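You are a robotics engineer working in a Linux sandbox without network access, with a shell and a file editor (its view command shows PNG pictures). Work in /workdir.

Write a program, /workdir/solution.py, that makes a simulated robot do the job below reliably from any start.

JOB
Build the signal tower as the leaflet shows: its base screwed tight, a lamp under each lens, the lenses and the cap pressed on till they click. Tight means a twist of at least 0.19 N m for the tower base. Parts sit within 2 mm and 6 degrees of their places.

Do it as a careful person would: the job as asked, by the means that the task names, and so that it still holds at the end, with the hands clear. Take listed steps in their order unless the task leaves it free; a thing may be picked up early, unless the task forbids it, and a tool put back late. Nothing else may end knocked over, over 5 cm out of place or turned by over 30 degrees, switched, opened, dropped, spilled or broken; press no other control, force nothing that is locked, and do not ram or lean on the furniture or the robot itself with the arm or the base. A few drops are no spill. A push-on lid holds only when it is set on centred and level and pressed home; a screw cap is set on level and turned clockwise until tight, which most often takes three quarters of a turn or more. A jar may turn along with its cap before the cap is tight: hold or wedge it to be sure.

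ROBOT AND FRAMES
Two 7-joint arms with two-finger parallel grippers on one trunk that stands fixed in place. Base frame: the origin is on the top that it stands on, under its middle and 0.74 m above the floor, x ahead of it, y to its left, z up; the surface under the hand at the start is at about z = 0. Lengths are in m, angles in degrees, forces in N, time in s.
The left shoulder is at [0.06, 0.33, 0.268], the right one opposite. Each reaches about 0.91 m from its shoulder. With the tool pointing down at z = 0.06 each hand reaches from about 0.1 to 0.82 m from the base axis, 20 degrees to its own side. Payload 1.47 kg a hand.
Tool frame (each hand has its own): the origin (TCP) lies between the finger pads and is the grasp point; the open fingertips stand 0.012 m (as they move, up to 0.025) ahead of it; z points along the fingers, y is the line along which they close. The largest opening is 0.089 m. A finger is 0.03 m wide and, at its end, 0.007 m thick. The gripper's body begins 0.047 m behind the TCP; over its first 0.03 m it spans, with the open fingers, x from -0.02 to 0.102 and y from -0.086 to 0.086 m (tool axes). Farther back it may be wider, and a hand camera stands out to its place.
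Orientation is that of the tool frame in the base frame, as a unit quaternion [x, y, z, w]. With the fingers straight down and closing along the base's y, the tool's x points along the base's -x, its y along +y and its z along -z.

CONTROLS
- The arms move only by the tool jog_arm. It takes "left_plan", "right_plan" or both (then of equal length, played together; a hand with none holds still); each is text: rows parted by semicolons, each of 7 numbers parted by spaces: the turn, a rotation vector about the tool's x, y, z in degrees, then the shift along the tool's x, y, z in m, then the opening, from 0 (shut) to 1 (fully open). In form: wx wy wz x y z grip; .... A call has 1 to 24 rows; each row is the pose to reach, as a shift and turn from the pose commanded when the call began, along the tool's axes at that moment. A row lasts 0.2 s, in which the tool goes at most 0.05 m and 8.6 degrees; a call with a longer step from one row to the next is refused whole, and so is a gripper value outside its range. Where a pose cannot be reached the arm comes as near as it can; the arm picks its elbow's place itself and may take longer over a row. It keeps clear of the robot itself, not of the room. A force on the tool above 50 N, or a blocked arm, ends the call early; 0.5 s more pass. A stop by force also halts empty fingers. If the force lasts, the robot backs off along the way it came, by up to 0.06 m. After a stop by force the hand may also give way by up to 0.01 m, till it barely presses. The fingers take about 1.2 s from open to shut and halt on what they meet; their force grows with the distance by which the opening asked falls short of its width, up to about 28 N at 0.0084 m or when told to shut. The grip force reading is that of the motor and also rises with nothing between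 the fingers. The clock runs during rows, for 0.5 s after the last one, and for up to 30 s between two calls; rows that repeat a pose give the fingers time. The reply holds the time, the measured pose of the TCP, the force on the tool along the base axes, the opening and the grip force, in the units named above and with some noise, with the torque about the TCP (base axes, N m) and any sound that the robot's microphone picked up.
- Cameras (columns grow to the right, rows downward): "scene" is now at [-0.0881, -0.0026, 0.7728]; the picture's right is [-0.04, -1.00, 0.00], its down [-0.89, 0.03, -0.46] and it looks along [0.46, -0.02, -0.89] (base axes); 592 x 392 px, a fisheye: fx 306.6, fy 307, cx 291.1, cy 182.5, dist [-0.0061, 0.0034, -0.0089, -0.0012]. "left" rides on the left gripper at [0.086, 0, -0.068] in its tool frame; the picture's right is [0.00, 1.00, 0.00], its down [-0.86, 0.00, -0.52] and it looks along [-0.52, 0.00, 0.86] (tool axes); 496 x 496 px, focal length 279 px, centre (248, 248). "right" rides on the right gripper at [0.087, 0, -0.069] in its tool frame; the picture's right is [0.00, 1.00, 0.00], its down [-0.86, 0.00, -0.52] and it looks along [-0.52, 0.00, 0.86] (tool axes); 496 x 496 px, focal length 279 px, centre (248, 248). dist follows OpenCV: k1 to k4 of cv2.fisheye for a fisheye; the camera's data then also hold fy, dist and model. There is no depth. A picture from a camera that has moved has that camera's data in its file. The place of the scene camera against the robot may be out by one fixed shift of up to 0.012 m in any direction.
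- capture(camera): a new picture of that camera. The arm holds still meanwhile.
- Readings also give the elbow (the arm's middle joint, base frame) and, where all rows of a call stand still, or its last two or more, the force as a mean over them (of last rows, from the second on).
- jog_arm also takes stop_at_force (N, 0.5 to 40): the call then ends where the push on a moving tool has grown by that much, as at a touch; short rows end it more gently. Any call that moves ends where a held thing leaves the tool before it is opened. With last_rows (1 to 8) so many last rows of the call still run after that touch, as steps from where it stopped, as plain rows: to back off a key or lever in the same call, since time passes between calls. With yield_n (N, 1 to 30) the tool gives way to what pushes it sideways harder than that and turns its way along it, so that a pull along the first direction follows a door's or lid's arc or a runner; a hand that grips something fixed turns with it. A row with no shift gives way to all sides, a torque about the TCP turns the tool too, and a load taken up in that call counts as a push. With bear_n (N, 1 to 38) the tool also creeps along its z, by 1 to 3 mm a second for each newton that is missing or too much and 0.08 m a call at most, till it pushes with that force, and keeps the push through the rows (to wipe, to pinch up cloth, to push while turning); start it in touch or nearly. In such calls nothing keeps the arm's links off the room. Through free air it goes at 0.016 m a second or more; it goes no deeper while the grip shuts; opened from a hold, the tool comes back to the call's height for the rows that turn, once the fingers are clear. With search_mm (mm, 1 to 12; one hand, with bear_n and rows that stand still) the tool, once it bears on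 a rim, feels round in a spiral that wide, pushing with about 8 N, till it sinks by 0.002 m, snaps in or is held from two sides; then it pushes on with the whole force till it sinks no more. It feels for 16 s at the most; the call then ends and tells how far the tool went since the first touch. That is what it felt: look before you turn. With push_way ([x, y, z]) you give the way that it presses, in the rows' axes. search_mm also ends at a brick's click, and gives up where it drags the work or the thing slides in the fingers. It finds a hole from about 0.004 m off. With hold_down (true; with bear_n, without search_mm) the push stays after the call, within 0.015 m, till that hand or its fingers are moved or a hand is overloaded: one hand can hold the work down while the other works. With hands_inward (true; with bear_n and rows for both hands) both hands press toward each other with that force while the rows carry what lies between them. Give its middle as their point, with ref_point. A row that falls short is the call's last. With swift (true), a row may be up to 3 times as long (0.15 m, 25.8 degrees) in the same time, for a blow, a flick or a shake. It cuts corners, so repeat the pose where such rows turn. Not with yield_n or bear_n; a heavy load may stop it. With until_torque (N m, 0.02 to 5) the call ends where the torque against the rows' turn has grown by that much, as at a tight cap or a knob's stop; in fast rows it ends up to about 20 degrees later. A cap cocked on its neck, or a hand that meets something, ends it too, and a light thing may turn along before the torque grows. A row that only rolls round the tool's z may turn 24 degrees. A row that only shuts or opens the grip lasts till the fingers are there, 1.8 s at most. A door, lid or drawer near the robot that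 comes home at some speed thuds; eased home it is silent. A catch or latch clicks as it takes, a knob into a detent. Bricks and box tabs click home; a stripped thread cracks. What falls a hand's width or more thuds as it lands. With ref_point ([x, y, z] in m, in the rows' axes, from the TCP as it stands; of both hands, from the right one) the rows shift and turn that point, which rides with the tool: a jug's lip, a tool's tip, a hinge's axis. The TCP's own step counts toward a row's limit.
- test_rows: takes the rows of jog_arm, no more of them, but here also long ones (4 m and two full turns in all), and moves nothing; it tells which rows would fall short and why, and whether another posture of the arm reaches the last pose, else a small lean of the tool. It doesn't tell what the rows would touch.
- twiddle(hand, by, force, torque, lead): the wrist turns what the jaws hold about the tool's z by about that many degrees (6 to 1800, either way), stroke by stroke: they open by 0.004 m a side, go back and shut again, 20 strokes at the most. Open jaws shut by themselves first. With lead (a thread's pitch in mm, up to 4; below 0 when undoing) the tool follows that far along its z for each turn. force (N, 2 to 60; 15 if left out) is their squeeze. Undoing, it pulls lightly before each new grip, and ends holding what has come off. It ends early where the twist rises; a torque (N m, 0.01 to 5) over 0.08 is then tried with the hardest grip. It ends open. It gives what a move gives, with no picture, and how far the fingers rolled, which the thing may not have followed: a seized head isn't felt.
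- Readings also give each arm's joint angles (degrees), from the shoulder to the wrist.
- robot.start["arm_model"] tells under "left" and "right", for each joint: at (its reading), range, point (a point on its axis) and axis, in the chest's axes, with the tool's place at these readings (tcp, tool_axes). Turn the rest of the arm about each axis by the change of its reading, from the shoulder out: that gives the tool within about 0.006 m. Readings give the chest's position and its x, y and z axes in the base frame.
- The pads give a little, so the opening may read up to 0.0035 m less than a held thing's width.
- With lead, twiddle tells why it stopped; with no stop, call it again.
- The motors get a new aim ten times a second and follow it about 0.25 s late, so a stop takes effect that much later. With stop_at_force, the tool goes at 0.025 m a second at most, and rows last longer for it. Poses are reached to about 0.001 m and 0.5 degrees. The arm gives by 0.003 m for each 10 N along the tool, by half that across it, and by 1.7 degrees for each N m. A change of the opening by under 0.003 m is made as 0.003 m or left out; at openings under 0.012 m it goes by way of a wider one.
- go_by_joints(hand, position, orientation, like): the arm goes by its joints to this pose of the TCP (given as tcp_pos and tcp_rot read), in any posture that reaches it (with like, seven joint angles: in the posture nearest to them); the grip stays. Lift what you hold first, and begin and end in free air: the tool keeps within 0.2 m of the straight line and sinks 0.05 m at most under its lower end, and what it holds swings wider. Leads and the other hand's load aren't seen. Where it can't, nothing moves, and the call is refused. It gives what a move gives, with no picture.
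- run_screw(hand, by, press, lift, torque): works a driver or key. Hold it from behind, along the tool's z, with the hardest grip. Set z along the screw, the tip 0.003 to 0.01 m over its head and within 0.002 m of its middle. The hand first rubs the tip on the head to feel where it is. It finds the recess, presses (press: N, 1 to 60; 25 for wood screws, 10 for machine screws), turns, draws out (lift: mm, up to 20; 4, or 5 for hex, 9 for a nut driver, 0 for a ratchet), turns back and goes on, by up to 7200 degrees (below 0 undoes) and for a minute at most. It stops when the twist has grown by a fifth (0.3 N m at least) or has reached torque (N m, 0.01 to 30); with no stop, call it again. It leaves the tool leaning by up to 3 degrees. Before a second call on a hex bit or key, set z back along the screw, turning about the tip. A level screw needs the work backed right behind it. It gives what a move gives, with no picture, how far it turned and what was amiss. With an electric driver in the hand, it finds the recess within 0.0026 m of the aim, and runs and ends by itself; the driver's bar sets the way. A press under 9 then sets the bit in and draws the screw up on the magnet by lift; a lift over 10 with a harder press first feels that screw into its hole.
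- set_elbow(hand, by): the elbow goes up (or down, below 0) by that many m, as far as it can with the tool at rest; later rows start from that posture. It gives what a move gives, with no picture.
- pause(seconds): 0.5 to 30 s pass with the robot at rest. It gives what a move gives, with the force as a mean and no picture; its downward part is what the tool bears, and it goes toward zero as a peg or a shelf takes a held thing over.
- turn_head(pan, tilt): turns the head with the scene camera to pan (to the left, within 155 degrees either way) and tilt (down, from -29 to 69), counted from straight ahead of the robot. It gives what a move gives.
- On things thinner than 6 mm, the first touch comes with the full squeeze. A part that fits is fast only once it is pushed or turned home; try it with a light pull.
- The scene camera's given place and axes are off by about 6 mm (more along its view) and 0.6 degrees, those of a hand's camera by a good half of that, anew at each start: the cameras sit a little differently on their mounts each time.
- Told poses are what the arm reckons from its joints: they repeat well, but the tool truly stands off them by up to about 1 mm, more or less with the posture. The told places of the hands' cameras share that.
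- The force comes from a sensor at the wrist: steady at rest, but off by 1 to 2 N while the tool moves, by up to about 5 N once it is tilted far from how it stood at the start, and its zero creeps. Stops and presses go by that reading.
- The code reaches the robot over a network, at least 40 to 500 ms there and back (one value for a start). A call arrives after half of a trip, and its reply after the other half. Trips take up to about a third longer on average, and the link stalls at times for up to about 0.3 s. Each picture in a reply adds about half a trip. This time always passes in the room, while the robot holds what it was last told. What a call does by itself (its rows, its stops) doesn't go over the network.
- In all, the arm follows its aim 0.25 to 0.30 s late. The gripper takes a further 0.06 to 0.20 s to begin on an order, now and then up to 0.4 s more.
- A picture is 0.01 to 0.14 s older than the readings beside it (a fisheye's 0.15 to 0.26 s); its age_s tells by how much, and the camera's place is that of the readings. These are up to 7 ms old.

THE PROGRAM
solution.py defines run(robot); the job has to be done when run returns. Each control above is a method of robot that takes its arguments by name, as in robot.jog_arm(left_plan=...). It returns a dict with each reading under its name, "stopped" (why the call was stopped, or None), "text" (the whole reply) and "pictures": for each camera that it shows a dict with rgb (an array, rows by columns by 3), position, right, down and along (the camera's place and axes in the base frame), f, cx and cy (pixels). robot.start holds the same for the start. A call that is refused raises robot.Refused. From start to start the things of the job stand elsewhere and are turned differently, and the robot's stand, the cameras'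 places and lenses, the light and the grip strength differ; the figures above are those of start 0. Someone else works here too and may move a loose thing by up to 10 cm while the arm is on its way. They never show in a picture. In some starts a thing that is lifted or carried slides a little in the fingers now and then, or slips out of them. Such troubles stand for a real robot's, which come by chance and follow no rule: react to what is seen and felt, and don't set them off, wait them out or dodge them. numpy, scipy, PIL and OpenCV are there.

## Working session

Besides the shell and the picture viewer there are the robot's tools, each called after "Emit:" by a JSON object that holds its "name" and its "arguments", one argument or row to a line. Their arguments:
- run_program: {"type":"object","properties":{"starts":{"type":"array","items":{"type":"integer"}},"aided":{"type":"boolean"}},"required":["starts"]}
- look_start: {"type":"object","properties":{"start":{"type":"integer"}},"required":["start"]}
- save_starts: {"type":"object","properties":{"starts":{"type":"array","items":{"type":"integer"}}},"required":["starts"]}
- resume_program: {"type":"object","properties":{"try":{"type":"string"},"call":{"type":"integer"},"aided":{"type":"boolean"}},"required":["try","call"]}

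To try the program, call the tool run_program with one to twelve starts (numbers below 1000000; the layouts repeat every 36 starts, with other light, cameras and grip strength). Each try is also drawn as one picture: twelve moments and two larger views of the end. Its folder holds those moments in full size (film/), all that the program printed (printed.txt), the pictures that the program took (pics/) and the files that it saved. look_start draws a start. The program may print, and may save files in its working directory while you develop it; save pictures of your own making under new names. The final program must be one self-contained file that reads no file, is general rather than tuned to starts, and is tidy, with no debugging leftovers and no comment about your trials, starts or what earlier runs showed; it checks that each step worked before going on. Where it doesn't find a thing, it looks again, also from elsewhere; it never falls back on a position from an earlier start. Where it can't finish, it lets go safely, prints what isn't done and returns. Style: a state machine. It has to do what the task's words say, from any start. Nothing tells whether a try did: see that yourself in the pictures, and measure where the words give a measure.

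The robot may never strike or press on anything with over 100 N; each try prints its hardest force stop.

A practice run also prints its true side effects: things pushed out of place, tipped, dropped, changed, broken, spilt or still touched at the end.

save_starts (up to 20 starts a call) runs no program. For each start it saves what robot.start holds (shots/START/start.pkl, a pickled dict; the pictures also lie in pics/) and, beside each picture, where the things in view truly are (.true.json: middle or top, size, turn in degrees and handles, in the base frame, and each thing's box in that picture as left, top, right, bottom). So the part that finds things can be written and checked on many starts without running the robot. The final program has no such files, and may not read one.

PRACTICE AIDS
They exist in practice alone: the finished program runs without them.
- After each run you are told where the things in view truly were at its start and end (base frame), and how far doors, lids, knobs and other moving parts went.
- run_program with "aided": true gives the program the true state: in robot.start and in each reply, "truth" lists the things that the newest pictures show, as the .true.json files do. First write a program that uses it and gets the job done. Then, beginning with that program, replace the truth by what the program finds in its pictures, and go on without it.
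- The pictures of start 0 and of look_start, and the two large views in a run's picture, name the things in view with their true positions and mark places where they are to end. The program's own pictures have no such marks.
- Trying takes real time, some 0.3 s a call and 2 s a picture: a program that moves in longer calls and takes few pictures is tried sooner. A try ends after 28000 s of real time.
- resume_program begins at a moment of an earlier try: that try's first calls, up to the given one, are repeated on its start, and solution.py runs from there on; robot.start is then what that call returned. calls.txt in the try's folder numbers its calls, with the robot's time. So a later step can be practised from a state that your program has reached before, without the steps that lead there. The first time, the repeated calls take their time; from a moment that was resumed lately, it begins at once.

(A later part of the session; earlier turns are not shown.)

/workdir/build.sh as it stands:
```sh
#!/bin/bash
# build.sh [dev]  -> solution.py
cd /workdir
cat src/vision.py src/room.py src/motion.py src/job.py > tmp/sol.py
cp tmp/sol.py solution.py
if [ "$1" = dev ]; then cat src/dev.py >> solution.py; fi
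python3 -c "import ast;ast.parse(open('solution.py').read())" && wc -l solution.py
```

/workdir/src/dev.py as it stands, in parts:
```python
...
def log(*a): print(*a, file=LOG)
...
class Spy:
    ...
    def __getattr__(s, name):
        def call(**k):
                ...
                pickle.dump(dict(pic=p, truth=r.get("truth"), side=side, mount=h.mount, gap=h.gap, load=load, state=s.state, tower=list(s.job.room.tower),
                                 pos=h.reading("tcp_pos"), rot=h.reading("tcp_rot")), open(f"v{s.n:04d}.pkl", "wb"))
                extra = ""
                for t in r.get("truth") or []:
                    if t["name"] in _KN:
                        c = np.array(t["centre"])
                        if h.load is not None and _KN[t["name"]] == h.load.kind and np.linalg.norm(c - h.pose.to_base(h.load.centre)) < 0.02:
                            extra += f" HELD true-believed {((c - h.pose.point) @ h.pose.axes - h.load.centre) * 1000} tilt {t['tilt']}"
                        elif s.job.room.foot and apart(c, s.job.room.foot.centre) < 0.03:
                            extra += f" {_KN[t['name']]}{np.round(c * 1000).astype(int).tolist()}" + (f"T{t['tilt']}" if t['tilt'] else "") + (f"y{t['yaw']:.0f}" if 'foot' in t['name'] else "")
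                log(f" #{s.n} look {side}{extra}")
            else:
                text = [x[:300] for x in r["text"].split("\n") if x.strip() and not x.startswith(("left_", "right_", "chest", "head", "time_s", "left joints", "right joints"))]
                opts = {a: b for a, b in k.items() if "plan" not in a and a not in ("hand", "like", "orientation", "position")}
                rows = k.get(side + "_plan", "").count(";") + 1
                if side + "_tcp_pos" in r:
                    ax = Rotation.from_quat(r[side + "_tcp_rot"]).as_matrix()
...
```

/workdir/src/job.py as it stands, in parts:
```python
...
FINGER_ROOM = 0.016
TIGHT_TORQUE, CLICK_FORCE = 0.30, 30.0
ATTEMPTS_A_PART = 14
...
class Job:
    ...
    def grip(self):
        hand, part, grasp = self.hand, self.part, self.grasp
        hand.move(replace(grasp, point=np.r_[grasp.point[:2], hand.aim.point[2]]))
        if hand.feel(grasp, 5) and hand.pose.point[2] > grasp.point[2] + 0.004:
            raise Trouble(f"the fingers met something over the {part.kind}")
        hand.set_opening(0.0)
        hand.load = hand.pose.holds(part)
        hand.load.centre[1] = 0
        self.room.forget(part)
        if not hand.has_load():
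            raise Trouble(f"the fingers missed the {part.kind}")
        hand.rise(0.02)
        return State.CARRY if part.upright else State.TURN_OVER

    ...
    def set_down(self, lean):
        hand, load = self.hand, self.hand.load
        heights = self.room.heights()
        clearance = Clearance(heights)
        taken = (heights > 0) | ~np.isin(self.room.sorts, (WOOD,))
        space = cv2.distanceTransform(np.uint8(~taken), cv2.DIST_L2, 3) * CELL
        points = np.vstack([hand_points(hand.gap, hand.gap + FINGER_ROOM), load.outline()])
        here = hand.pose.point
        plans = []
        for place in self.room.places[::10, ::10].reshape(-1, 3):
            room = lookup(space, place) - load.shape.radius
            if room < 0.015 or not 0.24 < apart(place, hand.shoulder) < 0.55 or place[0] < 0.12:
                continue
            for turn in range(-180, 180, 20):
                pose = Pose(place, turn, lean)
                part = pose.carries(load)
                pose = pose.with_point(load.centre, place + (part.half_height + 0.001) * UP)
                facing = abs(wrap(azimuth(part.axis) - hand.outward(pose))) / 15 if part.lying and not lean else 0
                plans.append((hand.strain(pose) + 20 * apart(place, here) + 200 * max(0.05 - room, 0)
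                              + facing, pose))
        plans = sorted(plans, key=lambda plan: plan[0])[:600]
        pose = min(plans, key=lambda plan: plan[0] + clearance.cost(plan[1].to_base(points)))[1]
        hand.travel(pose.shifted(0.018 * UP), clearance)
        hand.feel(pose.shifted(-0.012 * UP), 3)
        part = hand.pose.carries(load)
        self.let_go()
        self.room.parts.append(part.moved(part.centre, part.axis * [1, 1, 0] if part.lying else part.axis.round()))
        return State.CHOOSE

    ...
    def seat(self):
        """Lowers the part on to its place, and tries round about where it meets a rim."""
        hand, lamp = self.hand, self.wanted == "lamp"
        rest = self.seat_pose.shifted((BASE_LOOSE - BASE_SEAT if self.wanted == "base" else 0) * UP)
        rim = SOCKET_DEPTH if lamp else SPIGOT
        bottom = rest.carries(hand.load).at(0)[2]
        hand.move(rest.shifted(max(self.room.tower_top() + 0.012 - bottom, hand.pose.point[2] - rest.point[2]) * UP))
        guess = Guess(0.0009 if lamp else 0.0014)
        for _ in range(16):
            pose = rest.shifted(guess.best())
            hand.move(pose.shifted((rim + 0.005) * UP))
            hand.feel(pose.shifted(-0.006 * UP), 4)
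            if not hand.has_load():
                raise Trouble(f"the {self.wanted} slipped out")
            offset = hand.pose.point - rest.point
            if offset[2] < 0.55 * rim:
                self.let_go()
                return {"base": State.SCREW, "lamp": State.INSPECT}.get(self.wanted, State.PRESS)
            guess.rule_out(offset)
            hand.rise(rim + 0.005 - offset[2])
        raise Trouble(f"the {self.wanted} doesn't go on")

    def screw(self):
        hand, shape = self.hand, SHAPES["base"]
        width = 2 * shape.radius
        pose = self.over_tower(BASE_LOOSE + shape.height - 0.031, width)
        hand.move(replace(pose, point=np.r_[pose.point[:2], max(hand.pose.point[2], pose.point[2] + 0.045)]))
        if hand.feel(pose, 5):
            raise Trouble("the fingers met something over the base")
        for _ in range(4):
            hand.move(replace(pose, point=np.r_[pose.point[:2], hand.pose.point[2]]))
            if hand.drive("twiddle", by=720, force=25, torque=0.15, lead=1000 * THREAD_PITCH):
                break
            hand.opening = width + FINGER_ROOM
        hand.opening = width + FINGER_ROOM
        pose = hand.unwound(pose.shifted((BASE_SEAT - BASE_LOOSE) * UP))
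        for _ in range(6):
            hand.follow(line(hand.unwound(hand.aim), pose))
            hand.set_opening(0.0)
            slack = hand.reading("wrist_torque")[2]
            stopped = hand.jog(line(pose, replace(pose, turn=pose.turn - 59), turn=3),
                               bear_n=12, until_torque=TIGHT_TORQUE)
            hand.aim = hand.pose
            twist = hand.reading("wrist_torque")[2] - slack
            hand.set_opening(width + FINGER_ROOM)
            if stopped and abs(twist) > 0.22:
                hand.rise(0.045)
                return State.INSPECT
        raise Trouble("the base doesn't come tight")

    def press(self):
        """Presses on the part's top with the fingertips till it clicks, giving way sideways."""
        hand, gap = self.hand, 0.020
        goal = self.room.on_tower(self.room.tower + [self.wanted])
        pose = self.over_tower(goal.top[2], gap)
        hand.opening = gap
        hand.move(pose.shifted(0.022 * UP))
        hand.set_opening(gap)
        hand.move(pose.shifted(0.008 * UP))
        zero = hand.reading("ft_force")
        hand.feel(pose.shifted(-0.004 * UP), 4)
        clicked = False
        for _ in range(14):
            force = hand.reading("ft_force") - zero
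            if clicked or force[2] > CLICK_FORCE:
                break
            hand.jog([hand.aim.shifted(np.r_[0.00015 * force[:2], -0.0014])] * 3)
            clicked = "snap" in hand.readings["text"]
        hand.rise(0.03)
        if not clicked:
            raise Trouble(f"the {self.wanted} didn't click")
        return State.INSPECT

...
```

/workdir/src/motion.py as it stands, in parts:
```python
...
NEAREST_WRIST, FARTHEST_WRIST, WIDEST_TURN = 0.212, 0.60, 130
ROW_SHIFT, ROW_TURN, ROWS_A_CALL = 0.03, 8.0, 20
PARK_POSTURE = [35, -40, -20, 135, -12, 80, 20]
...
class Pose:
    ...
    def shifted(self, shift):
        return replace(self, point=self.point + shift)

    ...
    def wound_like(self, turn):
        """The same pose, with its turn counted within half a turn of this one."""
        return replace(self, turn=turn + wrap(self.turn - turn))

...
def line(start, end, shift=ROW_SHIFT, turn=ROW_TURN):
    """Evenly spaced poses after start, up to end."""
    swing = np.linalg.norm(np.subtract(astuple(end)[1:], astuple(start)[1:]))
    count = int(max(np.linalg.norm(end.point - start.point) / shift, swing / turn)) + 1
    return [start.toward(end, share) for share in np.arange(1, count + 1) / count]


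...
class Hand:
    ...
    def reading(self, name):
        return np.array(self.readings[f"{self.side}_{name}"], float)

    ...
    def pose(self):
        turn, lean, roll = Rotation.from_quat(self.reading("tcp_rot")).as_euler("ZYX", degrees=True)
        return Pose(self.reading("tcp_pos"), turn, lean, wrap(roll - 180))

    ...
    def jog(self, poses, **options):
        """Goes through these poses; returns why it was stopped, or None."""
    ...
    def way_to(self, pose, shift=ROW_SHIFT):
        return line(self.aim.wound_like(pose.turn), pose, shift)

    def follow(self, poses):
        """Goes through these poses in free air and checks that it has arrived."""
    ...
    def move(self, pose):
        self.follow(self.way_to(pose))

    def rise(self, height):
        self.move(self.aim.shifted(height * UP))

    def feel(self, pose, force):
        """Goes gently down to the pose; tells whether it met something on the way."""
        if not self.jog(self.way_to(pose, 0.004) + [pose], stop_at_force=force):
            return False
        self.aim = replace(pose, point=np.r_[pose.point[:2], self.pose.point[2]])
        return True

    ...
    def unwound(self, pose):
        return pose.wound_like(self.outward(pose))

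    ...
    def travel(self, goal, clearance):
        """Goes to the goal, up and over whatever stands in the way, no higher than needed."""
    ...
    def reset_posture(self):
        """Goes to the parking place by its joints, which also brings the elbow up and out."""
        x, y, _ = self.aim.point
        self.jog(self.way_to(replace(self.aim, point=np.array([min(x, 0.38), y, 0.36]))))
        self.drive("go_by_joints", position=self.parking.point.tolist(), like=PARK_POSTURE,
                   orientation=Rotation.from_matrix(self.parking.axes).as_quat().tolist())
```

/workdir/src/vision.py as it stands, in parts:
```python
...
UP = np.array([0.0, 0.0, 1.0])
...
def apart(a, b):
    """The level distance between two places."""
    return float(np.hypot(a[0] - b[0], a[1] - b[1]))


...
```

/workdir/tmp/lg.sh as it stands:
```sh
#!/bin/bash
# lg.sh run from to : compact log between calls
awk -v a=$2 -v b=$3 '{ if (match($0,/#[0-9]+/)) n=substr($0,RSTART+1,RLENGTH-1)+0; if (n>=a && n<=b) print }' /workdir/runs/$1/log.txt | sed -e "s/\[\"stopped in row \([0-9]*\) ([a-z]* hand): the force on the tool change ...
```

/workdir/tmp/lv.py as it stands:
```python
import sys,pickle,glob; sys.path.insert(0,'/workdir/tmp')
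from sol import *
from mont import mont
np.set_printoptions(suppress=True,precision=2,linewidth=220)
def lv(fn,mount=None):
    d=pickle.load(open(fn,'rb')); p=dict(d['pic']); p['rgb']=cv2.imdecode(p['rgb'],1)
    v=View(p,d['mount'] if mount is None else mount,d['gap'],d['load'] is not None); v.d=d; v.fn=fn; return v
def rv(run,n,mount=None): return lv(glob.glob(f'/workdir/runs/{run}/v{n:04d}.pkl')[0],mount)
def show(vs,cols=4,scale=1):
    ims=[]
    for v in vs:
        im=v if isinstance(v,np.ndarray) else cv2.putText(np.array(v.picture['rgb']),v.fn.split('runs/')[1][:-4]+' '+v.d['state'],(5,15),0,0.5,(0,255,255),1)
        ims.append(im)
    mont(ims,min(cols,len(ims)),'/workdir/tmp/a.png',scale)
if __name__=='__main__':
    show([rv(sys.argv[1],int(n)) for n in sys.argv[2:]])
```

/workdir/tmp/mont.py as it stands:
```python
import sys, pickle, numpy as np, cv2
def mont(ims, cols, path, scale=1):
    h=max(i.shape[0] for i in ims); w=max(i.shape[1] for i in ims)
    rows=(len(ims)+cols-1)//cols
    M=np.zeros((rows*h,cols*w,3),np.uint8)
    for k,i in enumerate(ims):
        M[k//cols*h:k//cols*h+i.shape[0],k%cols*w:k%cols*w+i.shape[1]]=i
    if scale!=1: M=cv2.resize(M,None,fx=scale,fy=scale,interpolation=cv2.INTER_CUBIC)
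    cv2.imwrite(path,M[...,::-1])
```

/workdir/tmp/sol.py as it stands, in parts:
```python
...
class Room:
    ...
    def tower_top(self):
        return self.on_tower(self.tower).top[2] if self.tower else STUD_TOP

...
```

```bash
cd /workdir && tmp/lg.sh 017_start0 262 275 500; grep -n "pop\|snap" runs/017_start0/log.txt | cut -c1-130 | tail -30;  cd tmp; python3 - <<'EOF'
from lv import *
import cv2, numpy as np
ims=[]
for n in (262,268):
    v=rv('017_start0',n)
    im=np.clip(v.picture['rgb'],0,255).astype(np.uint8)
    ims.append(cv2.resize(im,None,fx=1.6,fy=1.6,interpolation=cv2.INTER_CUBIC))
cv2.imwrite('a.png',np.hstack(ims)[...,::-1])
print(v.d['load'], [t for t in v.d['truth'] if 'red' in t['name']])
EOF
```

```text
 #262 look right foot[336, -43, 17]y-162 lamp[336, -43, 104] lamp[336, -43, 66] lamp[336, -43, 180] lamp[336, -43, 142] base[336, -43, 40] green[336, -43, 76] blue[336, -43, 114] orange[336, -43, 152]
 part red [ 251.1 -310.6 26.1] [0. 0. 1.] -> GRIP
== GRIP red #262
 #263 t603 jog r r3 p[ 253.6 -310.7 81.7] y10 l10 F[-0.5 -0.3 0.2] Tz0.02 g66.4 
 #264 t607 jog r r12 {5} p[ 252.7 -310.4 40.6] y10 l10 F[-0.3 0. 0.2] Tz0.03 g66.4 [10, -25, -5, 175, -5, 40, 0] 
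 #265 t609 jog r r1 p[ 252.8 -310.3 40.7] y10 l10 F[-0.2 -0.2 0.2] Tz0.03 g49.3 
 #266 t610 jog r r3 p[ 253.1 -310.4 60.6] y10 l10 F[-0.1 -0.4 -0.4] Tz0.02 g48.8 
== CARRY red #266
 #267 t614 jog r r15 p[278. -66.1 270.2] y20 l10 F[ 0. -0.3 -0.3] Tz0.02 g48.8 [29, -20, 16, 128, 9, 81, 22] 
 #268 look right foot[336, -43, 17]y-162 lamp[336, -43, 104] lamp[336, -43, 66] lamp[336, -43, 180] lamp[336, -43, 142] base[336, -43, 40] green[336, -43, 76] blue[336, -43, 114] orange[336, -43, 152] HELD true-believed [-1.1 -0.2 1.9] tilt 1
 axis [337.3 -43.4 0. ]
== SEAT red #268
 #269 t617 jog r r5 p[339.1 -43.5 269.9] y20 l10 F[-0.2 -0.2 -0.3] Tz0.03 g49.3 
 #270 t619 jog r r4 p[339.1 -42.4 215.7] y20 l10 F[-0.1 -0.2 -0.4] Tz0.03 g49.3 
 #271 t620 jog r r6 {4} p[339.4 -42.3 213. ] y20 l10 F[-0.4 -0.3 0.7] Tz0.03 g49.3 [stop3]
 #272 t622 jog r r3 p[339.4 -42.1 215. ] y20 l10 F[-0.3 -0.1 -0.3] Tz0.02 g49.3 
 #273 t623 jog r r3 p[339.3 -43.1 216.1] y20 l10 F[-0.4 0.3 0.3] Tz0.02 g49.3 
 #274 t625 jog r r6 {4} p[339.2 -43.8 213.5] y20 l10 F[-0.4 0.4 1.1] Tz0.02 g49.3 [stop3]
 #275 t626 jog r r3 p[339.1 -43.9 215.3] y20 l10 F[-0.3 0.2 -0.4] Tz0.03 g49.3 
160: #126 t343 jog r r3  p[337.1 -42.9 123.5] y30 l-0 F[-4.  -2.9 20.1] Tz0.00 g20.0  ['heard: snap']
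228: #175 t436 jog r r3  p[336.3 -42.9 161.4] y30 l-0 F[-3.7 -3.  20.1] Tz0.01 g20.0  ['heard: snap']
299: #227 t534 jog r r3  p[336.4 -43.1 199.9] y30 l-0 F[-3.2 -2.7 18.9] Tz0.01 g20.8  ['heard: snap']
325: #244 t569 jog l r7 {'stop_at_force': 4} p[337.1 -44.6 214.8] y-30 l-0 F[-0.4  0.   0.4] Tz-0.01 g17.6 [-86, 0, 140, 119, 0, 6
326: #245 t570 jog l r3  p[337.  -44.3 220.8] y-30 l-0 F[-0.2 -0.2  0. ] Tz-0.01 g17.6  ['heard: snap']
328: #247 t573 jog l r7 {'stop_at_force': 4} p[336.1 -44.6 214.3] y-30 l-0 F[-0.2  0.3  0.4] Tz0.00 g17.6 [-85, 0, 139, 119, 0, 61
329: #248 t575 jog l r3  p[336.  -44.2 221. ] y-30 l-0 F[-0.2 -0.1 -0.2] Tz-0.01 g17.6  ['heard: snap']
331: #250 t578 jog l r7 {'stop_at_force': 4} p[336.8 -45.5 215.3] y-30 l-0 F[-0.4  0.   0.1] Tz0.00 g17.6 [-85, 0, 138, 119, 0, 61
332: #251 t580 jog l r3  p[336.5 -45.1 221.3] y-30 l-0 F[-0.3 -0.3 -0.3] Tz0.00 g17.6  ['heard: snap']
334: #253 t583 jog l r7 {'stop_at_force': 4} p[336.8 -43.7 206.1] y-30 l-0 F[-0.3 -0.2  0.7] Tz-0.01 g17.6 [-84, -1, 137, 120, 0, 
('red', array([0.  , 0.  , 0.01]), array([-0.17,  0.  , -0.98])) [{'name': 'red lens', 'centre': [0.275, -0.067, 0.254], 'size': [0.05, 0.05, 0.044], 'yaw': 97.0, 'tilt': 1, 'foot_top_z': [0.232, 0.276]}]
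```

View /workdir/tmp/a.png

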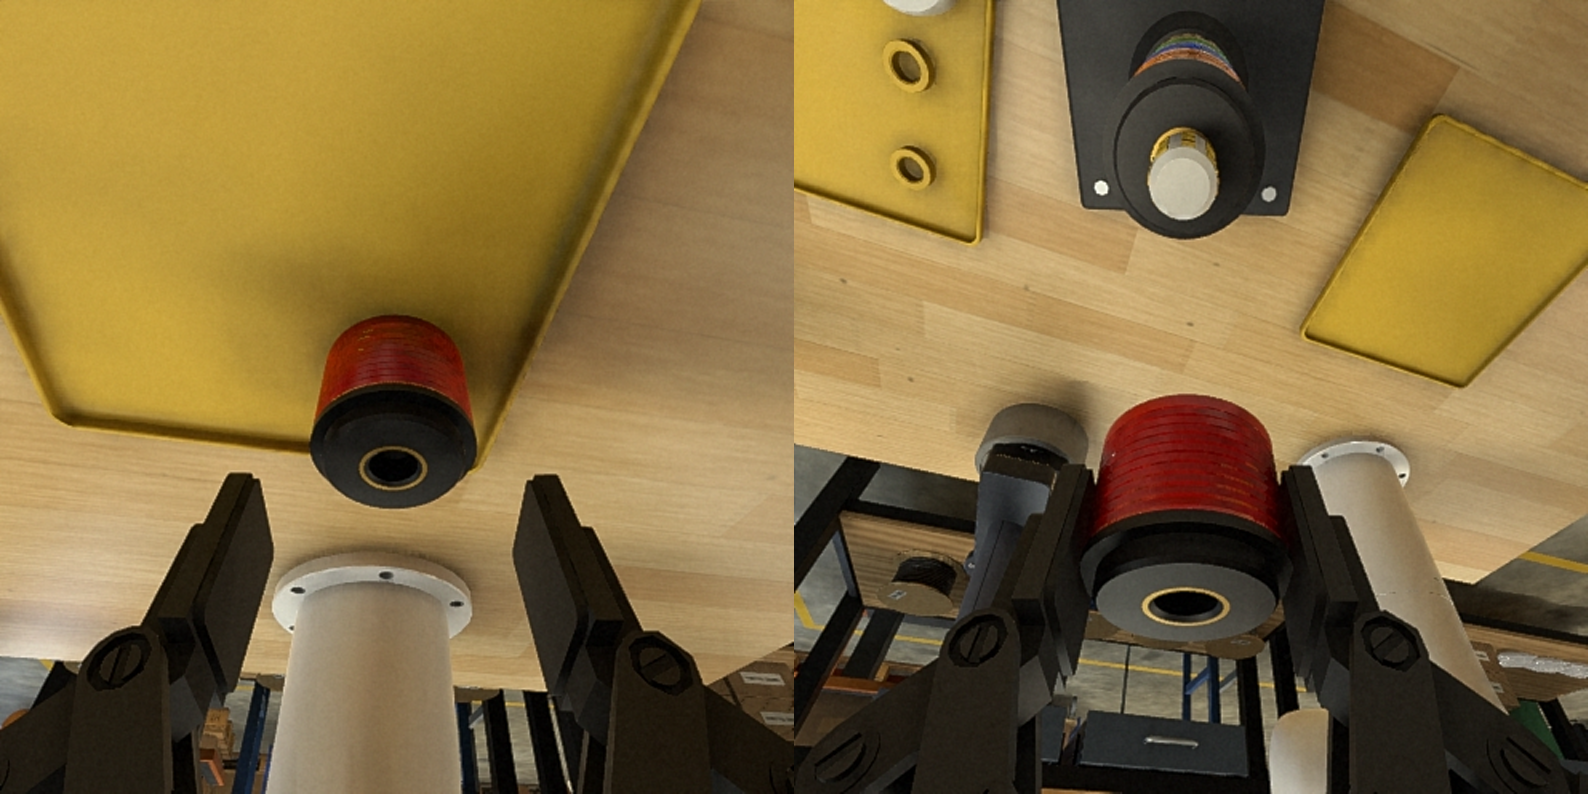

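```bash
cd /workdir
python3 - <<'EOF'
s=open('src/motion.py').read()
s=s.replace("return line(self.aim.wound_like(pose.turn), pose, shift)","return line(self.unwound(self.aim), self.unwound(pose), shift)")
s=s.replace('''    def feel(self, pose, force):
        """Goes gently down to the pose; tells whether it met something on the way."""
        if not self.jog(self.way_to(pose, 0.004) + [pose], stop_at_force=force):''','''    def feel(self, pose, force=3.0, pace=0.0008):
        """Goes gently down to the pose; tells whether it met something on the way."""
        if not self.jog(self.way_to(pose, pace), stop_at_force=force):''')
s=s.replace("ROWS_A_CALL = 0.03, 8.0, 20","ROWS_A_CALL = 0.03, 8.0, 24")
open('src/motion.py','w').write(s)
s=open('src/job.py').read()
s=s.replace("hand.feel(grasp, 5)","hand.feel(grasp, 5, 0.003)")
s=s.replace("hand.feel(pose.shifted(-0.012 * UP), 3)","hand.feel(pose.shifted(-0.012 * UP), pace=0.0015)")
s=s.replace("hand.feel(pose.shifted(-0.006 * UP), 4)","hand.feel(pose.shifted(-0.004 * UP))")
s=s.replace("hand.feel(pose, 5)","hand.feel(pose, 5, 0.003)")
s=s.replace("hand.follow(line(hand.unwound(hand.aim), pose))","hand.move(pose)")
s=s.replace('''            if stopped and abs(twist) > 0.22:
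                hand.rise(0.045)
''','''            if stopped and abs(twist) > 0.22:
                hand.rise(0.045)
                hand.reset_posture()
                self.travel(pose.shifted(0.05 * UP))
''')
a=s.index("        hand.feel(pose.shifted(-0.004 * UP), 4)"); b=s.index("        hand.rise(0.03)\n")
s=s[:a]+'''        hand.feel(pose.shifted(-0.004 * UP))
        clicked = False
        for _ in range(20):
            force = hand.reading("ft_force") - zero
            if force[2] > (HOME_FORCE if clicked else MOST_FORCE):
                break
            hand.jog([hand.aim.shifted(np.r_[0.00035 * force[:2], -0.0012])] * 3)
            clicked |= "snap" in hand.readings["text"]
'''+s[b:]
s=s.replace("TIGHT_TORQUE, CLICK_FORCE = 0.30, 30.0","TIGHT_TORQUE, HOME_FORCE, MOST_FORCE = 0.30, 24.0, 34.0")
open('src/job.py','w').write(s)
s=open('src/dev.py').read()
s=s.replace('''                        elif s.job.room.foot and apart(c, s.job.room.foot.centre) < 0.03:''','''                        elif s.job.room.foot and apart(c, s.job.room.foot.centre) < 0.03 and s.state in ("INSPECT", "EXAMINE", "CARRY") and (c[2] > s.job.room.tower_top() - 0.03 or t['tilt'] or 'foot' in t['name']):''')
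open('src/dev.py','w').write(s)
EOF
./build.sh dev; cat > tmp/ev.sh <<'EOF'
#!/bin/bash
# ev.sh run : key events
for r in "$@"; do echo "=== $r"; grep -E "HELD|TROUBLE|heard|Traceback|Error|REFUSED|out of reach|== (RECOVER|SEARCH|EXAMINE|PUT_DOWN|TURN_OVER|FINISH)|slip|slid|left the" /workdir/runs/$r/log.txt | sed -E 's/ jog (.) r[0-9]+ .*(F\[[^]]*\]).*(heard[^]]*)\]/ \1 \2 \3/; s/look (left|right).*HELD true-believed ([^]]*\] tilt [0-9]+).*/\1 HELD \2/; s/  +/ /g' | cut -c1-${W:-140}; done
EOF
chmod +x tmp/ev.sh
```

```text
1540 solution.py
```

Emit:
{"name": "run_program", "arguments": {
  "starts": [0,1,3],
  "aided": true
}}

```text
start 0: the program ran to its end; ended at 810 s after 362 calls; force stops 0; side effects: none; picture: runs/018_start0/film.png
truly, at the start (base frame, m): weighted tower foot middle [0.337, -0.044, 0.017], turned -162.0 degrees; plug-in lamp middle [0.237, 0.108, 0.02], turned -90.0 degrees; plug-in lamp middle [0.279, 0.094, 0.02], turned -110.0 degrees; plug-in lamp middle [0.421, 0.224, 0.02], turned 151.0 degrees; plug-in lamp middle [0.293, 0.216, 0.02], turned 57.0 degrees; tower base middle [0.233, 0.191, 0.024], turned -155.0 degrees; green lens middle [0.414, -0.286, 0.022], turned 57.0 degrees; blue lens middle [0.25, -0.229, 0.026], turned 90.0 degrees; orange lens middle [0.321, -0.251, 0.026], turned 10.0 degrees; red lens middle [0.25, -0.311, 0.026], turned 90.0 degrees; tower cap middle [0.344, 0.105, 0.016], turned -103.0 degrees; signal tower leaflet middle [0.564, -0.045, 0.133], turned -90.0 degrees; box of wood screws middle [0.733, 0.076, 0.17], turned -91.0 degrees; lamp tray middle [0.321, 0.15, 0.007], turned -90.0 degrees; lens tray middle [0.291, -0.27, 0.006], turned -90.0 degrees; box of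 terminals middle [0.748, -0.219, 0.215], turned -90.0 degrees
truly, at the end (base frame, m): weighted tower foot middle [0.336, -0.043, 0.017], turned -162.0 degrees; tower base middle [0.336, -0.043, 0.04], turned 168.0 degrees; green lens middle [0.336, -0.044, 0.077], turned 117.0 degrees; blue lens middle [0.336, -0.044, 0.116], turned 160.0 degrees; orange lens middle [0.336, -0.044, 0.154], turned 20.0 degrees; red lens middle [0.336, -0.044, 0.192], turned 101.0 degrees; tower cap middle [0.336, -0.044, 0.218], turned -82.0 degrees; orange work t-shirt middle [0.273, 0.469, 0.04], its own corners (two of the hem, then the upper outer ends) [[0.151, 0.472, 0.002], [0.282, 0.481, 0.002], [0.175, 0.356, 0.009], [0.187, 0.533, 0.001]], the middle of its top edge [0.388, 0.443, 0.005], 14% lying open; lens tray middle [0.291, -0.27, 0.006], turned -90.0 degrees; lamp tray middle [0.32, 0.15, 0.007], turned -90.0 degrees
The tower is built.
calls 362 time 810.0

start 1: the program ran to its end; ended at 502 s after 234 calls; force stops 0; side effects: st blue is still touched; picture: runs/018_start1/film.png
truly, at the start (base frame, m): weighted tower foot middle [0.222, -0.068, 0.017], turned 62.0 degrees; plug-in lamp middle [0.208, 0.115, 0.02], turned -90.0 degrees; plug-in lamp middle [0.349, 0.108, 0.02], turned -90.0 degrees; plug-in lamp middle [0.405, 0.108, 0.02], turned -90.0 degrees; tower base middle [0.242, 0.175, 0.024], turned 7.0 degrees; green lens middle [0.332, -0.311, 0.026], turned 90.0 degrees; blue lens middle [0.25, -0.229, 0.026], turned 90.0 degrees; orange lens middle [0.431, -0.339, 0.022], turned -156.0 degrees; red lens middle [0.25, -0.311, 0.026], turned 90.0 degrees; tower cap middle [0.423, 0.265, 0.01], turned -104.0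 degrees; signal tower leaflet middle [0.561, -0.06, 0.133], turned -90.0 degrees; lamp tray middle [0.321, 0.15, 0.007], turned -90.0 degrees; box of wood screws middle [0.733, 0.076, 0.17], turned -91.0 degrees; box of terminals middle [0.748, -0.219, 0.215], turned -90.0 degrees; lens tray middle [0.291, -0.27, 0.006], turned -90.0 degrees; box of terminals middle [0.748, -0.217, 0.165], turned -91.0 degrees
truly, at the end (base frame, m): weighted tower foot middle [0.222, -0.068, 0.017], turned 62.0 degrees; plug-in lamp middle [0.222, -0.068, 0.104], turned -130.0 degrees; plug-in lamp middle [0.349, 0.108, 0.02], turned -90.0 degrees; tower base middle [0.222, -0.068, 0.04], turned 13.0 degrees; green lens middle [0.222, -0.068, 0.076], turned 131.0 degrees; blue lens middle [0.224, -0.065, 0.126], turned 80.0 degrees; orange lens middle [0.431, -0.339, 0.022], turned -156.0 degrees; red lens middle [0.25, -0.311, 0.026], turned 90.0 degrees; tower cap middle [0.423, 0.265, 0.01], turned -104.0 degrees; lens tray middle [0.291, -0.27, 0.006], turned -90.0 degrees; lamp tray middle [0.321, 0.15, 0.007], turned -90.0 degrees; orange work t-shirt middle [0.273, 0.469, 0.04], its own corners (two of the hem, then the upper outer ends) [[0.151, 0.472, 0.002], [0.282, 0.481, 0.002], [0.175, 0.356, 0.009], [0.187, 0.533, 0.001]], the middle of its top edge [0.388, 0.443, 0.005], 14% lying open; signal tower leaflet middle [0.561, -0.06, 0.133], turned -90.0 degrees
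#234 SEAT 4: the blue doesn't go on
Not done: blue, lamp, orange, lamp, red, cap (the blue doesn't go on).
calls 234 time 501.7

start 3: the program ran to its end; ended at 325 s after 129 calls; force stops 0; side effects: st lamp2 is still touched; picture: runs/018_start3/film.png
truly, at the start (base frame, m): weighted tower foot middle [0.25, -0.013, 0.017], turned -98.0 degrees; plug-in lamp middle [0.383, 0.198, 0.02], turned -52.0 degrees; plug-in lamp middle [0.385, 0.243, 0.02], turned -101.0 degrees; plug-in lamp middle [0.26, 0.18, 0.02], turned 47.0 degrees; plug-in lamp middle [0.377, 0.297, 0.016], turned 133.0 degrees; tower base middle [0.266, 0.236, 0.024], turned 90.0 degrees; green lens middle [0.43, -0.251, 0.022], turned 86.0 degrees; blue lens middle [0.25, -0.179, 0.026], turned 90.0 degrees; orange lens middle [0.343, -0.265, 0.026], turned 163.0 degrees; red lens middle [0.25, -0.261, 0.026], turned 90.0 degrees; tower cap middle [0.306, 0.311, 0.01], turned 174.0 degrees; signal tower leaflet middle [0.569, -0.073, 0.133], turned -90.0 degrees; lamp tray middle [0.321, 0.2, 0.007], turned -90.0 degrees; lens tray middle [0.291, -0.22, 0.006], turned -90.0 degrees; box of terminals middle [0.748, -0.169, 0.215], turned -90.0 degrees; box of crimp lugs middle [0.738, -0.015, 0.2], turned -91.0 degrees
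truly, at the end (base frame, m): weighted tower foot middle [0.25, -0.013, 0.017], turned -98.0 degrees; plug-in lamp middle [0.383, 0.198, 0.02], turned -52.0 degrees; plug-in lamp middle [0.385, 0.243, 0.02], turned -101.0 degrees; plug-in lamp middle [0.249, -0.012, 0.082], turned 49.0 degrees; plug-in lamp middle [0.377, 0.297, 0.016], turned 133.0 degrees; tower base middle [0.25, -0.013, 0.04], turned 96.0 degrees; green lens middle [0.43, -0.251, 0.022], turned 86.0 degrees; blue lens middle [0.25, -0.179, 0.026], turned 90.0 degrees; orange lens middle [0.343, -0.265, 0.026], turned 163.0 degrees; red lens middle [0.25, -0.261, 0.026], turned 90.0 degrees; tower cap middle [0.306, 0.311, 0.01], turned 174.0 degrees; lens tray middle [0.291, -0.22, 0.006], turned -90.0 degrees; lamp tray middle [0.321, 0.2, 0.007], turned -90.0 degrees; signal tower leaflet middle [0.569, -0.073, 0.133], turned -90.0 degrees
#129 SEAT 1: the lamp doesn't go on
Not done: lamp, green, lamp, blue, lamp, orange, lamp, red, cap (the lamp doesn't go on).
calls 129 time 325.3
```

```bash
cd /workdir && tmp/ev.sh 018_start0 018_start1 018_start3; for r in 018_start0 018_start1 018_start3; do echo $r; grep -E "== SEAT|axis|stop_at_force': 3|== PRESS" runs/$r/log.txt | sed -E "s/ t[0-9]+ jog (.) r[0-9]+ \{[^}]*\}/ \1/; s/Tz.* g([0-9.]+).*(stopped in row [0-9]+|$).*/g\1/; s/  +/ /g" | cut -c1-80 | awk '/== PRESS/{skip=1;next} /== SEAT/{skip=0} /axis/{print;next} !skip' | head -${N:-50}; done
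```

```text
=== 018_start0
 #48 left HELD [ 1. 0.1 -2.2] tilt 0
 #89 left HELD [ 0.2 -0. -1.9] tilt 2
 #116 right HELD [-0.4 -0.5 -0.2] tilt 0
 #134 t364 r F[-1.1 -0.8 16.7] heard: snap'
 #152 left HELD [-0.7 -0.1 0.9] tilt 0
 #179 right HELD [ 0.5 0.5 -0.7] tilt 1
 #198 t489 r F[-1.2 -1. 19.8] heard: snap'
 #215 left HELD [-0.8 -0.1 -0.9] tilt 0
 #242 right HELD [-0.3 0.1 -0.6] tilt 0
 #261 t616 r F[-1.2 -1.1 18.8] heard: snap'
 #265 t622 r F[-0.1 -0.1 0.3] heard: pop'
 #278 left HELD [ 0.9 -0.4 -0.6] tilt 0
 #296 right HELD [ 0.1 -0.3 -0.2] tilt 0
 #316 t725 r F[-2.6 -3.1 19.5] heard: snap'
 #334 left HELD [-0.6 -0.5 -0.9] tilt 1
 #349 t787 l F[-0.2 0.3 10. ] heard: snap'
== FINISH #361
=== 018_start1
 #48 left HELD [ 0.6 -0.3 -2.6] tilt 0
 #84 left HELD [ 1. -0. -0.2] tilt 1
 #129 right HELD [ 0.1 -0.5 -0.4] tilt 1
 #147 t349 r F[-1.9 -1.2 18.8] heard: snap'
 #164 left HELD [ 1.5 -0.5 -0.2] tilt 0
 #185 right HELD [ 1.5 0.3 -0.3] tilt 0
!! TROUBLE the blue doesn't go on
== RECOVER blue #234
== FINISH blue #234
=== 018_start3
 #48 left HELD [-0.2 0.5 -2.5] tilt 0
 #80 left HELD [ 0.2 0.2 -0.4] tilt 0
!! TROUBLE the lamp doesn't go on
== RECOVER lamp #129
== FINISH lamp #129
018_start0
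 axis [336. -44.8 0. ]
== SEAT base #48
 #51 l p[336.1 -44.2 66.5] y-30 l0 F[-0.3 0. 0.1] g49.3
 axis [336. -44.4 0. ]
== SEAT lamp #89
 #92 l p[335.9 -44.3 97.9] y-30 l0 F[ 0.1 -0.3 0.7] g17.6
 #95 l p[335.2 -44.9 98.7] y-30 l0 F[0.2 0.1 0.3] g17.6
 #98 l p[336.6 -45. 98.3] y-30 l0 F[ 0. -0.1 0.5] g17.6
 #101 l p[335.8 -43.4 89.5] y-30 l0 F[ 0.3 -0.6 0.3] g17.6
 axis [336.4 -43.2 0. ]
== SEAT green #116
 #119 r p[336.5 -43.4 92.3] y30 l0 F[-0.5 0. 0.8] g49.9
 axis [335.8 -44.5 0. ]
== SEAT lamp #152
 #155 l p[336.1 -44.4 139.1] y-50 l-0 F[ 0.7 0.1 -0.3] g17.6
 #158 l p[335. -43.7 140. ] y-50 l-0 F[ 1. -0.1 0.4] g17.6
 #161 l p[335.6 -44.8 140. ] y-50 l0 F[0.3 0.2 0.4] g17.6
 #164 l p[336.3 -43.7 130.9] y-50 l0 F[ 0. -0.5 0.1] g17.6
 axis [336.8 -43.3 0. ]
== SEAT blue #179
 #182 r p[336.6 -43.5 130.3] y30 l-0 F[-0.4 -0.3 0.8] g49.3
 axis [336.4 -44.5 0. ]
== SEAT lamp #215
 #218 l p[336.7 -44.9 174.5] y-60 l0 F[-0.4 0.2 0.1] g17.9
 #221 l p[336.3 -45.9 175.7] y-60 l0 F[-0.2 0.2 0.6] g17.9
 #224 l p[337.5 -45.2 175. ] y-60 l0 F[-0.7 0.3 0.7] g17.9
 #227 l p[336.3 -44.4 166.7] y-60 l-0 F[ 0.9 -0.3 0.8] g17.9
 axis [336.5 -43.3 0. ]
== SEAT orange #242
 #245 r p[337.4 -43.2 168.1] y30 l-0 F[-0.4 -0.4 1. ] g49.3
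 axis [336. -44.3 0. ]
== SEAT lamp #278
 #281 l p[335.9 -44.4 206.7] y-30 l0 F[0.1 0.1 0.6] g17.6
 axis [337. -43.9 0. ]
== SEAT red #296
 #299 r p[340.1 -42.1 207.9] y20 l10 F[-0.2 -0.2 0.9] g49.3
 axis [336.4 -44.1 0. ]
== SEAT cap #334
 #337 l p[336.8 -44.7 237.7] y-70 l0 F[0.1 0. 0.5] g49.3
018_start1
 axis [220. -67.9 0. ]
== SEAT base #48
 #51 l p[220.5 -67.7 66.1] y-90 l-0 F[ 2.7 0.2 -1.3] g49.7
 axis [220.3 -67.9 0. ]
== SEAT lamp #84
 #87 l p[221.1 -68.1 99.2] y-90 l0 F[ 0.3 0.8 -0.9] g18.1
 #90 l p[220.8 -68.3 100.2] y-90 l-0 F[0.1 0.6 0.1] g18.1
 #93 l p[220.9 -67.9 99.8] y-90 l-0 F[ 0.1 0.6 -0.1] g18.1
 #96 l p[220.2 -68. 100.1] y-90 l0 F[ 0.4 0.8 -0.3] g18.1
 #99 l p[220.3 -68.8 100.4] y-90 l0 F[0.3 0.4 0. ] g18.1
 #102 l p[219.1 -68.3 101.4] y-90 l0 F[-0.3 0.5 -0.1] g18.1
 #105 l p[220. -67.3 100.4] y-90 l-0 F[ 0.4 -0.1 -0.2] g18.1
 #108 l p[221.2 -68.9 100.1] y-90 l0 F[-0.3 0.8 -0.2] g18.1
 #111 l p[219.9 -70. 101.4] y-90 l0 F[-0.2 0.3 -0.2] g18.1
 #114 l p[221.3 -67.3 93.7] y-90 l-0 F[ 0.4 -1.6 -1.2] g18.1
 axis [221.7 -69.3 0. ]
== SEAT green #129
 #132 r p[221.7 -68.5 92.6] y40 l0 F[-0.4 0.7 0.5] g50.0
 axis [220.1 -67.7 0. ]
== SEAT lamp #164
 #167 l p[219.8 -67.3 136.4] y-50 l-0 F[-0.1 0.9 -0.5] g17.5
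 #170 l p[219.5 -66.7 128.9] y-50 l-0 F[-0.1 0.3 0. ] g17.5
 axis [221.3 -69.1 0. ]
== SEAT blue #185
 #188 r p[221.5 -69.4 132.6] y80 l-0 F[-0.3 0.1 -0.4] g50.0
 #191 r p[220.4 -68.6 133.9] y80 l-0 F[ 0. -0.1 0. ] g50.0
 #194 r p[221. -69.8 132.4] y80 l-0 F[ 0.5 0. -0.7] g50.0
 #197 r p[222.6 -68.4 134.1] y80 l-0 F[-0.7 -0.1 0.1] g50.0
 #200 r p[222.5 -70.5 132.8] y80 l-0 F[-0.6 0.5 0.3] g50.0
 #203 r p[220.3 -70. 133.8] y80 l-0 F[0.6 0.2 0.1] g50.0
 #206 r p[221.8 -67.7 134.6] y80 l-0 F[-0.2 0. 0.1] g50.0
 #209 r p[221.6 -70.5 133.1] y80 l-0 F[0. 1. 0.7] g50.0
 #212 r p[219. -68.8 135. ] y80 l-0 F[-0.3 0.2 0.1] g50.0
 #215 r p[221. -70.7 133.5] y80 l-0 F[0.5 0.7 0.4] g50.0
 #218 r p[219.9 -66.4 135. ] y80 l-0 F[-0.4 -0.1 0.3] g50.0
 #221 r p[219.5 -70.7 134.6] y80 l-0 F[0.3 0.3 0.1] g50.0
 #224 r p[224. -69.7 134.5] y80 l-0 F[-0.5 0.2 0. ] g50.0
 #227 r p[222.1 -71.7 134. ] y80 l-0 F[-0.1 1. 0.5] g50.0
 #230 r p[220.5 -72.5 135. ] y80 l-0 F[-0.2 0.2 0.2] g50.0
 #233 r p[223.8 -66.9 134.9] y80 l-0 F[-0.3 0.2 0.2] g50.0
018_start3
 axis [249. -12.9 0. ]
== SEAT base #48
 #51 l p[249.7 -13.1 66.2] y-80 l-0 F[ 0.6 0.4 -1. ] g49.1
 axis [249.2 -12.8 0. ]
== SEAT lamp #80
 #83 l p[249.7 -12.8 98.6] y-80 l-0 F[-0.3 0.6 -0.5] g17.5
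 #86 l p[249.8 -13.4 98.9] y-80 l0 F[-0.1 0.8 -0.1] g17.5
 #89 l p[249.1 -13.4 99.6] y-80 l0 F[ 0.2 0.4 -0.2] g17.5
 #92 l p[249.5 -12.8 98.8] y-80 l-0 F[0.1 0.2 0. ] g17.5
 #95 l p[249.4 -13.1 99.2] y-80 l-0 F[0. 0.5 0.1] g17.5
 #98 l p[248.7 -13. 100. ] y-80 l-0 F[ 0.7 0.4 -0.1] g17.5
 #101 l p[249.3 -14.4 100.3] y-80 l-0 F[-0.1 0.3 -0.1] g17.5
 #104 l p[249.7 -12.5 98.6] y-80 l-0 F[ 0.6 -0.5 -1. ] g17.5
 #107 l p[248. -14. 100.8] y-80 l-0 F[-0.4 -0.1 -0.2] g17.5
 #110 l p[249.4 -12.3 99.3] y-80 l-0 F[ 0.3 -0.3 -0.2] g17.5
 #113 l p[250.7 -13.6 99.6] y-80 l-0 F[-0.4 0.2 -0.4] g17.5
 #116 l p[248.7 -12.7 99.7] y-80 l-0 F[ 0.6 0. -0.1] g17.5
 #119 l p[247.3 -12.7 100.8] y-80 l-0 F[-0.3 -0.2 -0.1] g17.5
 #122 l p[250.3 -12.6 99.1] y-80 l-0 F[-0.3 -0.1 -0.4] g17.5
 #125 l p[249.2 -12.6 99.4] y-80 l-0 F[0.3 0. 0.2] g17.5
 #128 l p[249.2 -12.5 99.1] y-80 l-0 F[ 0.2 -0.3 -0.1] g17.5
```

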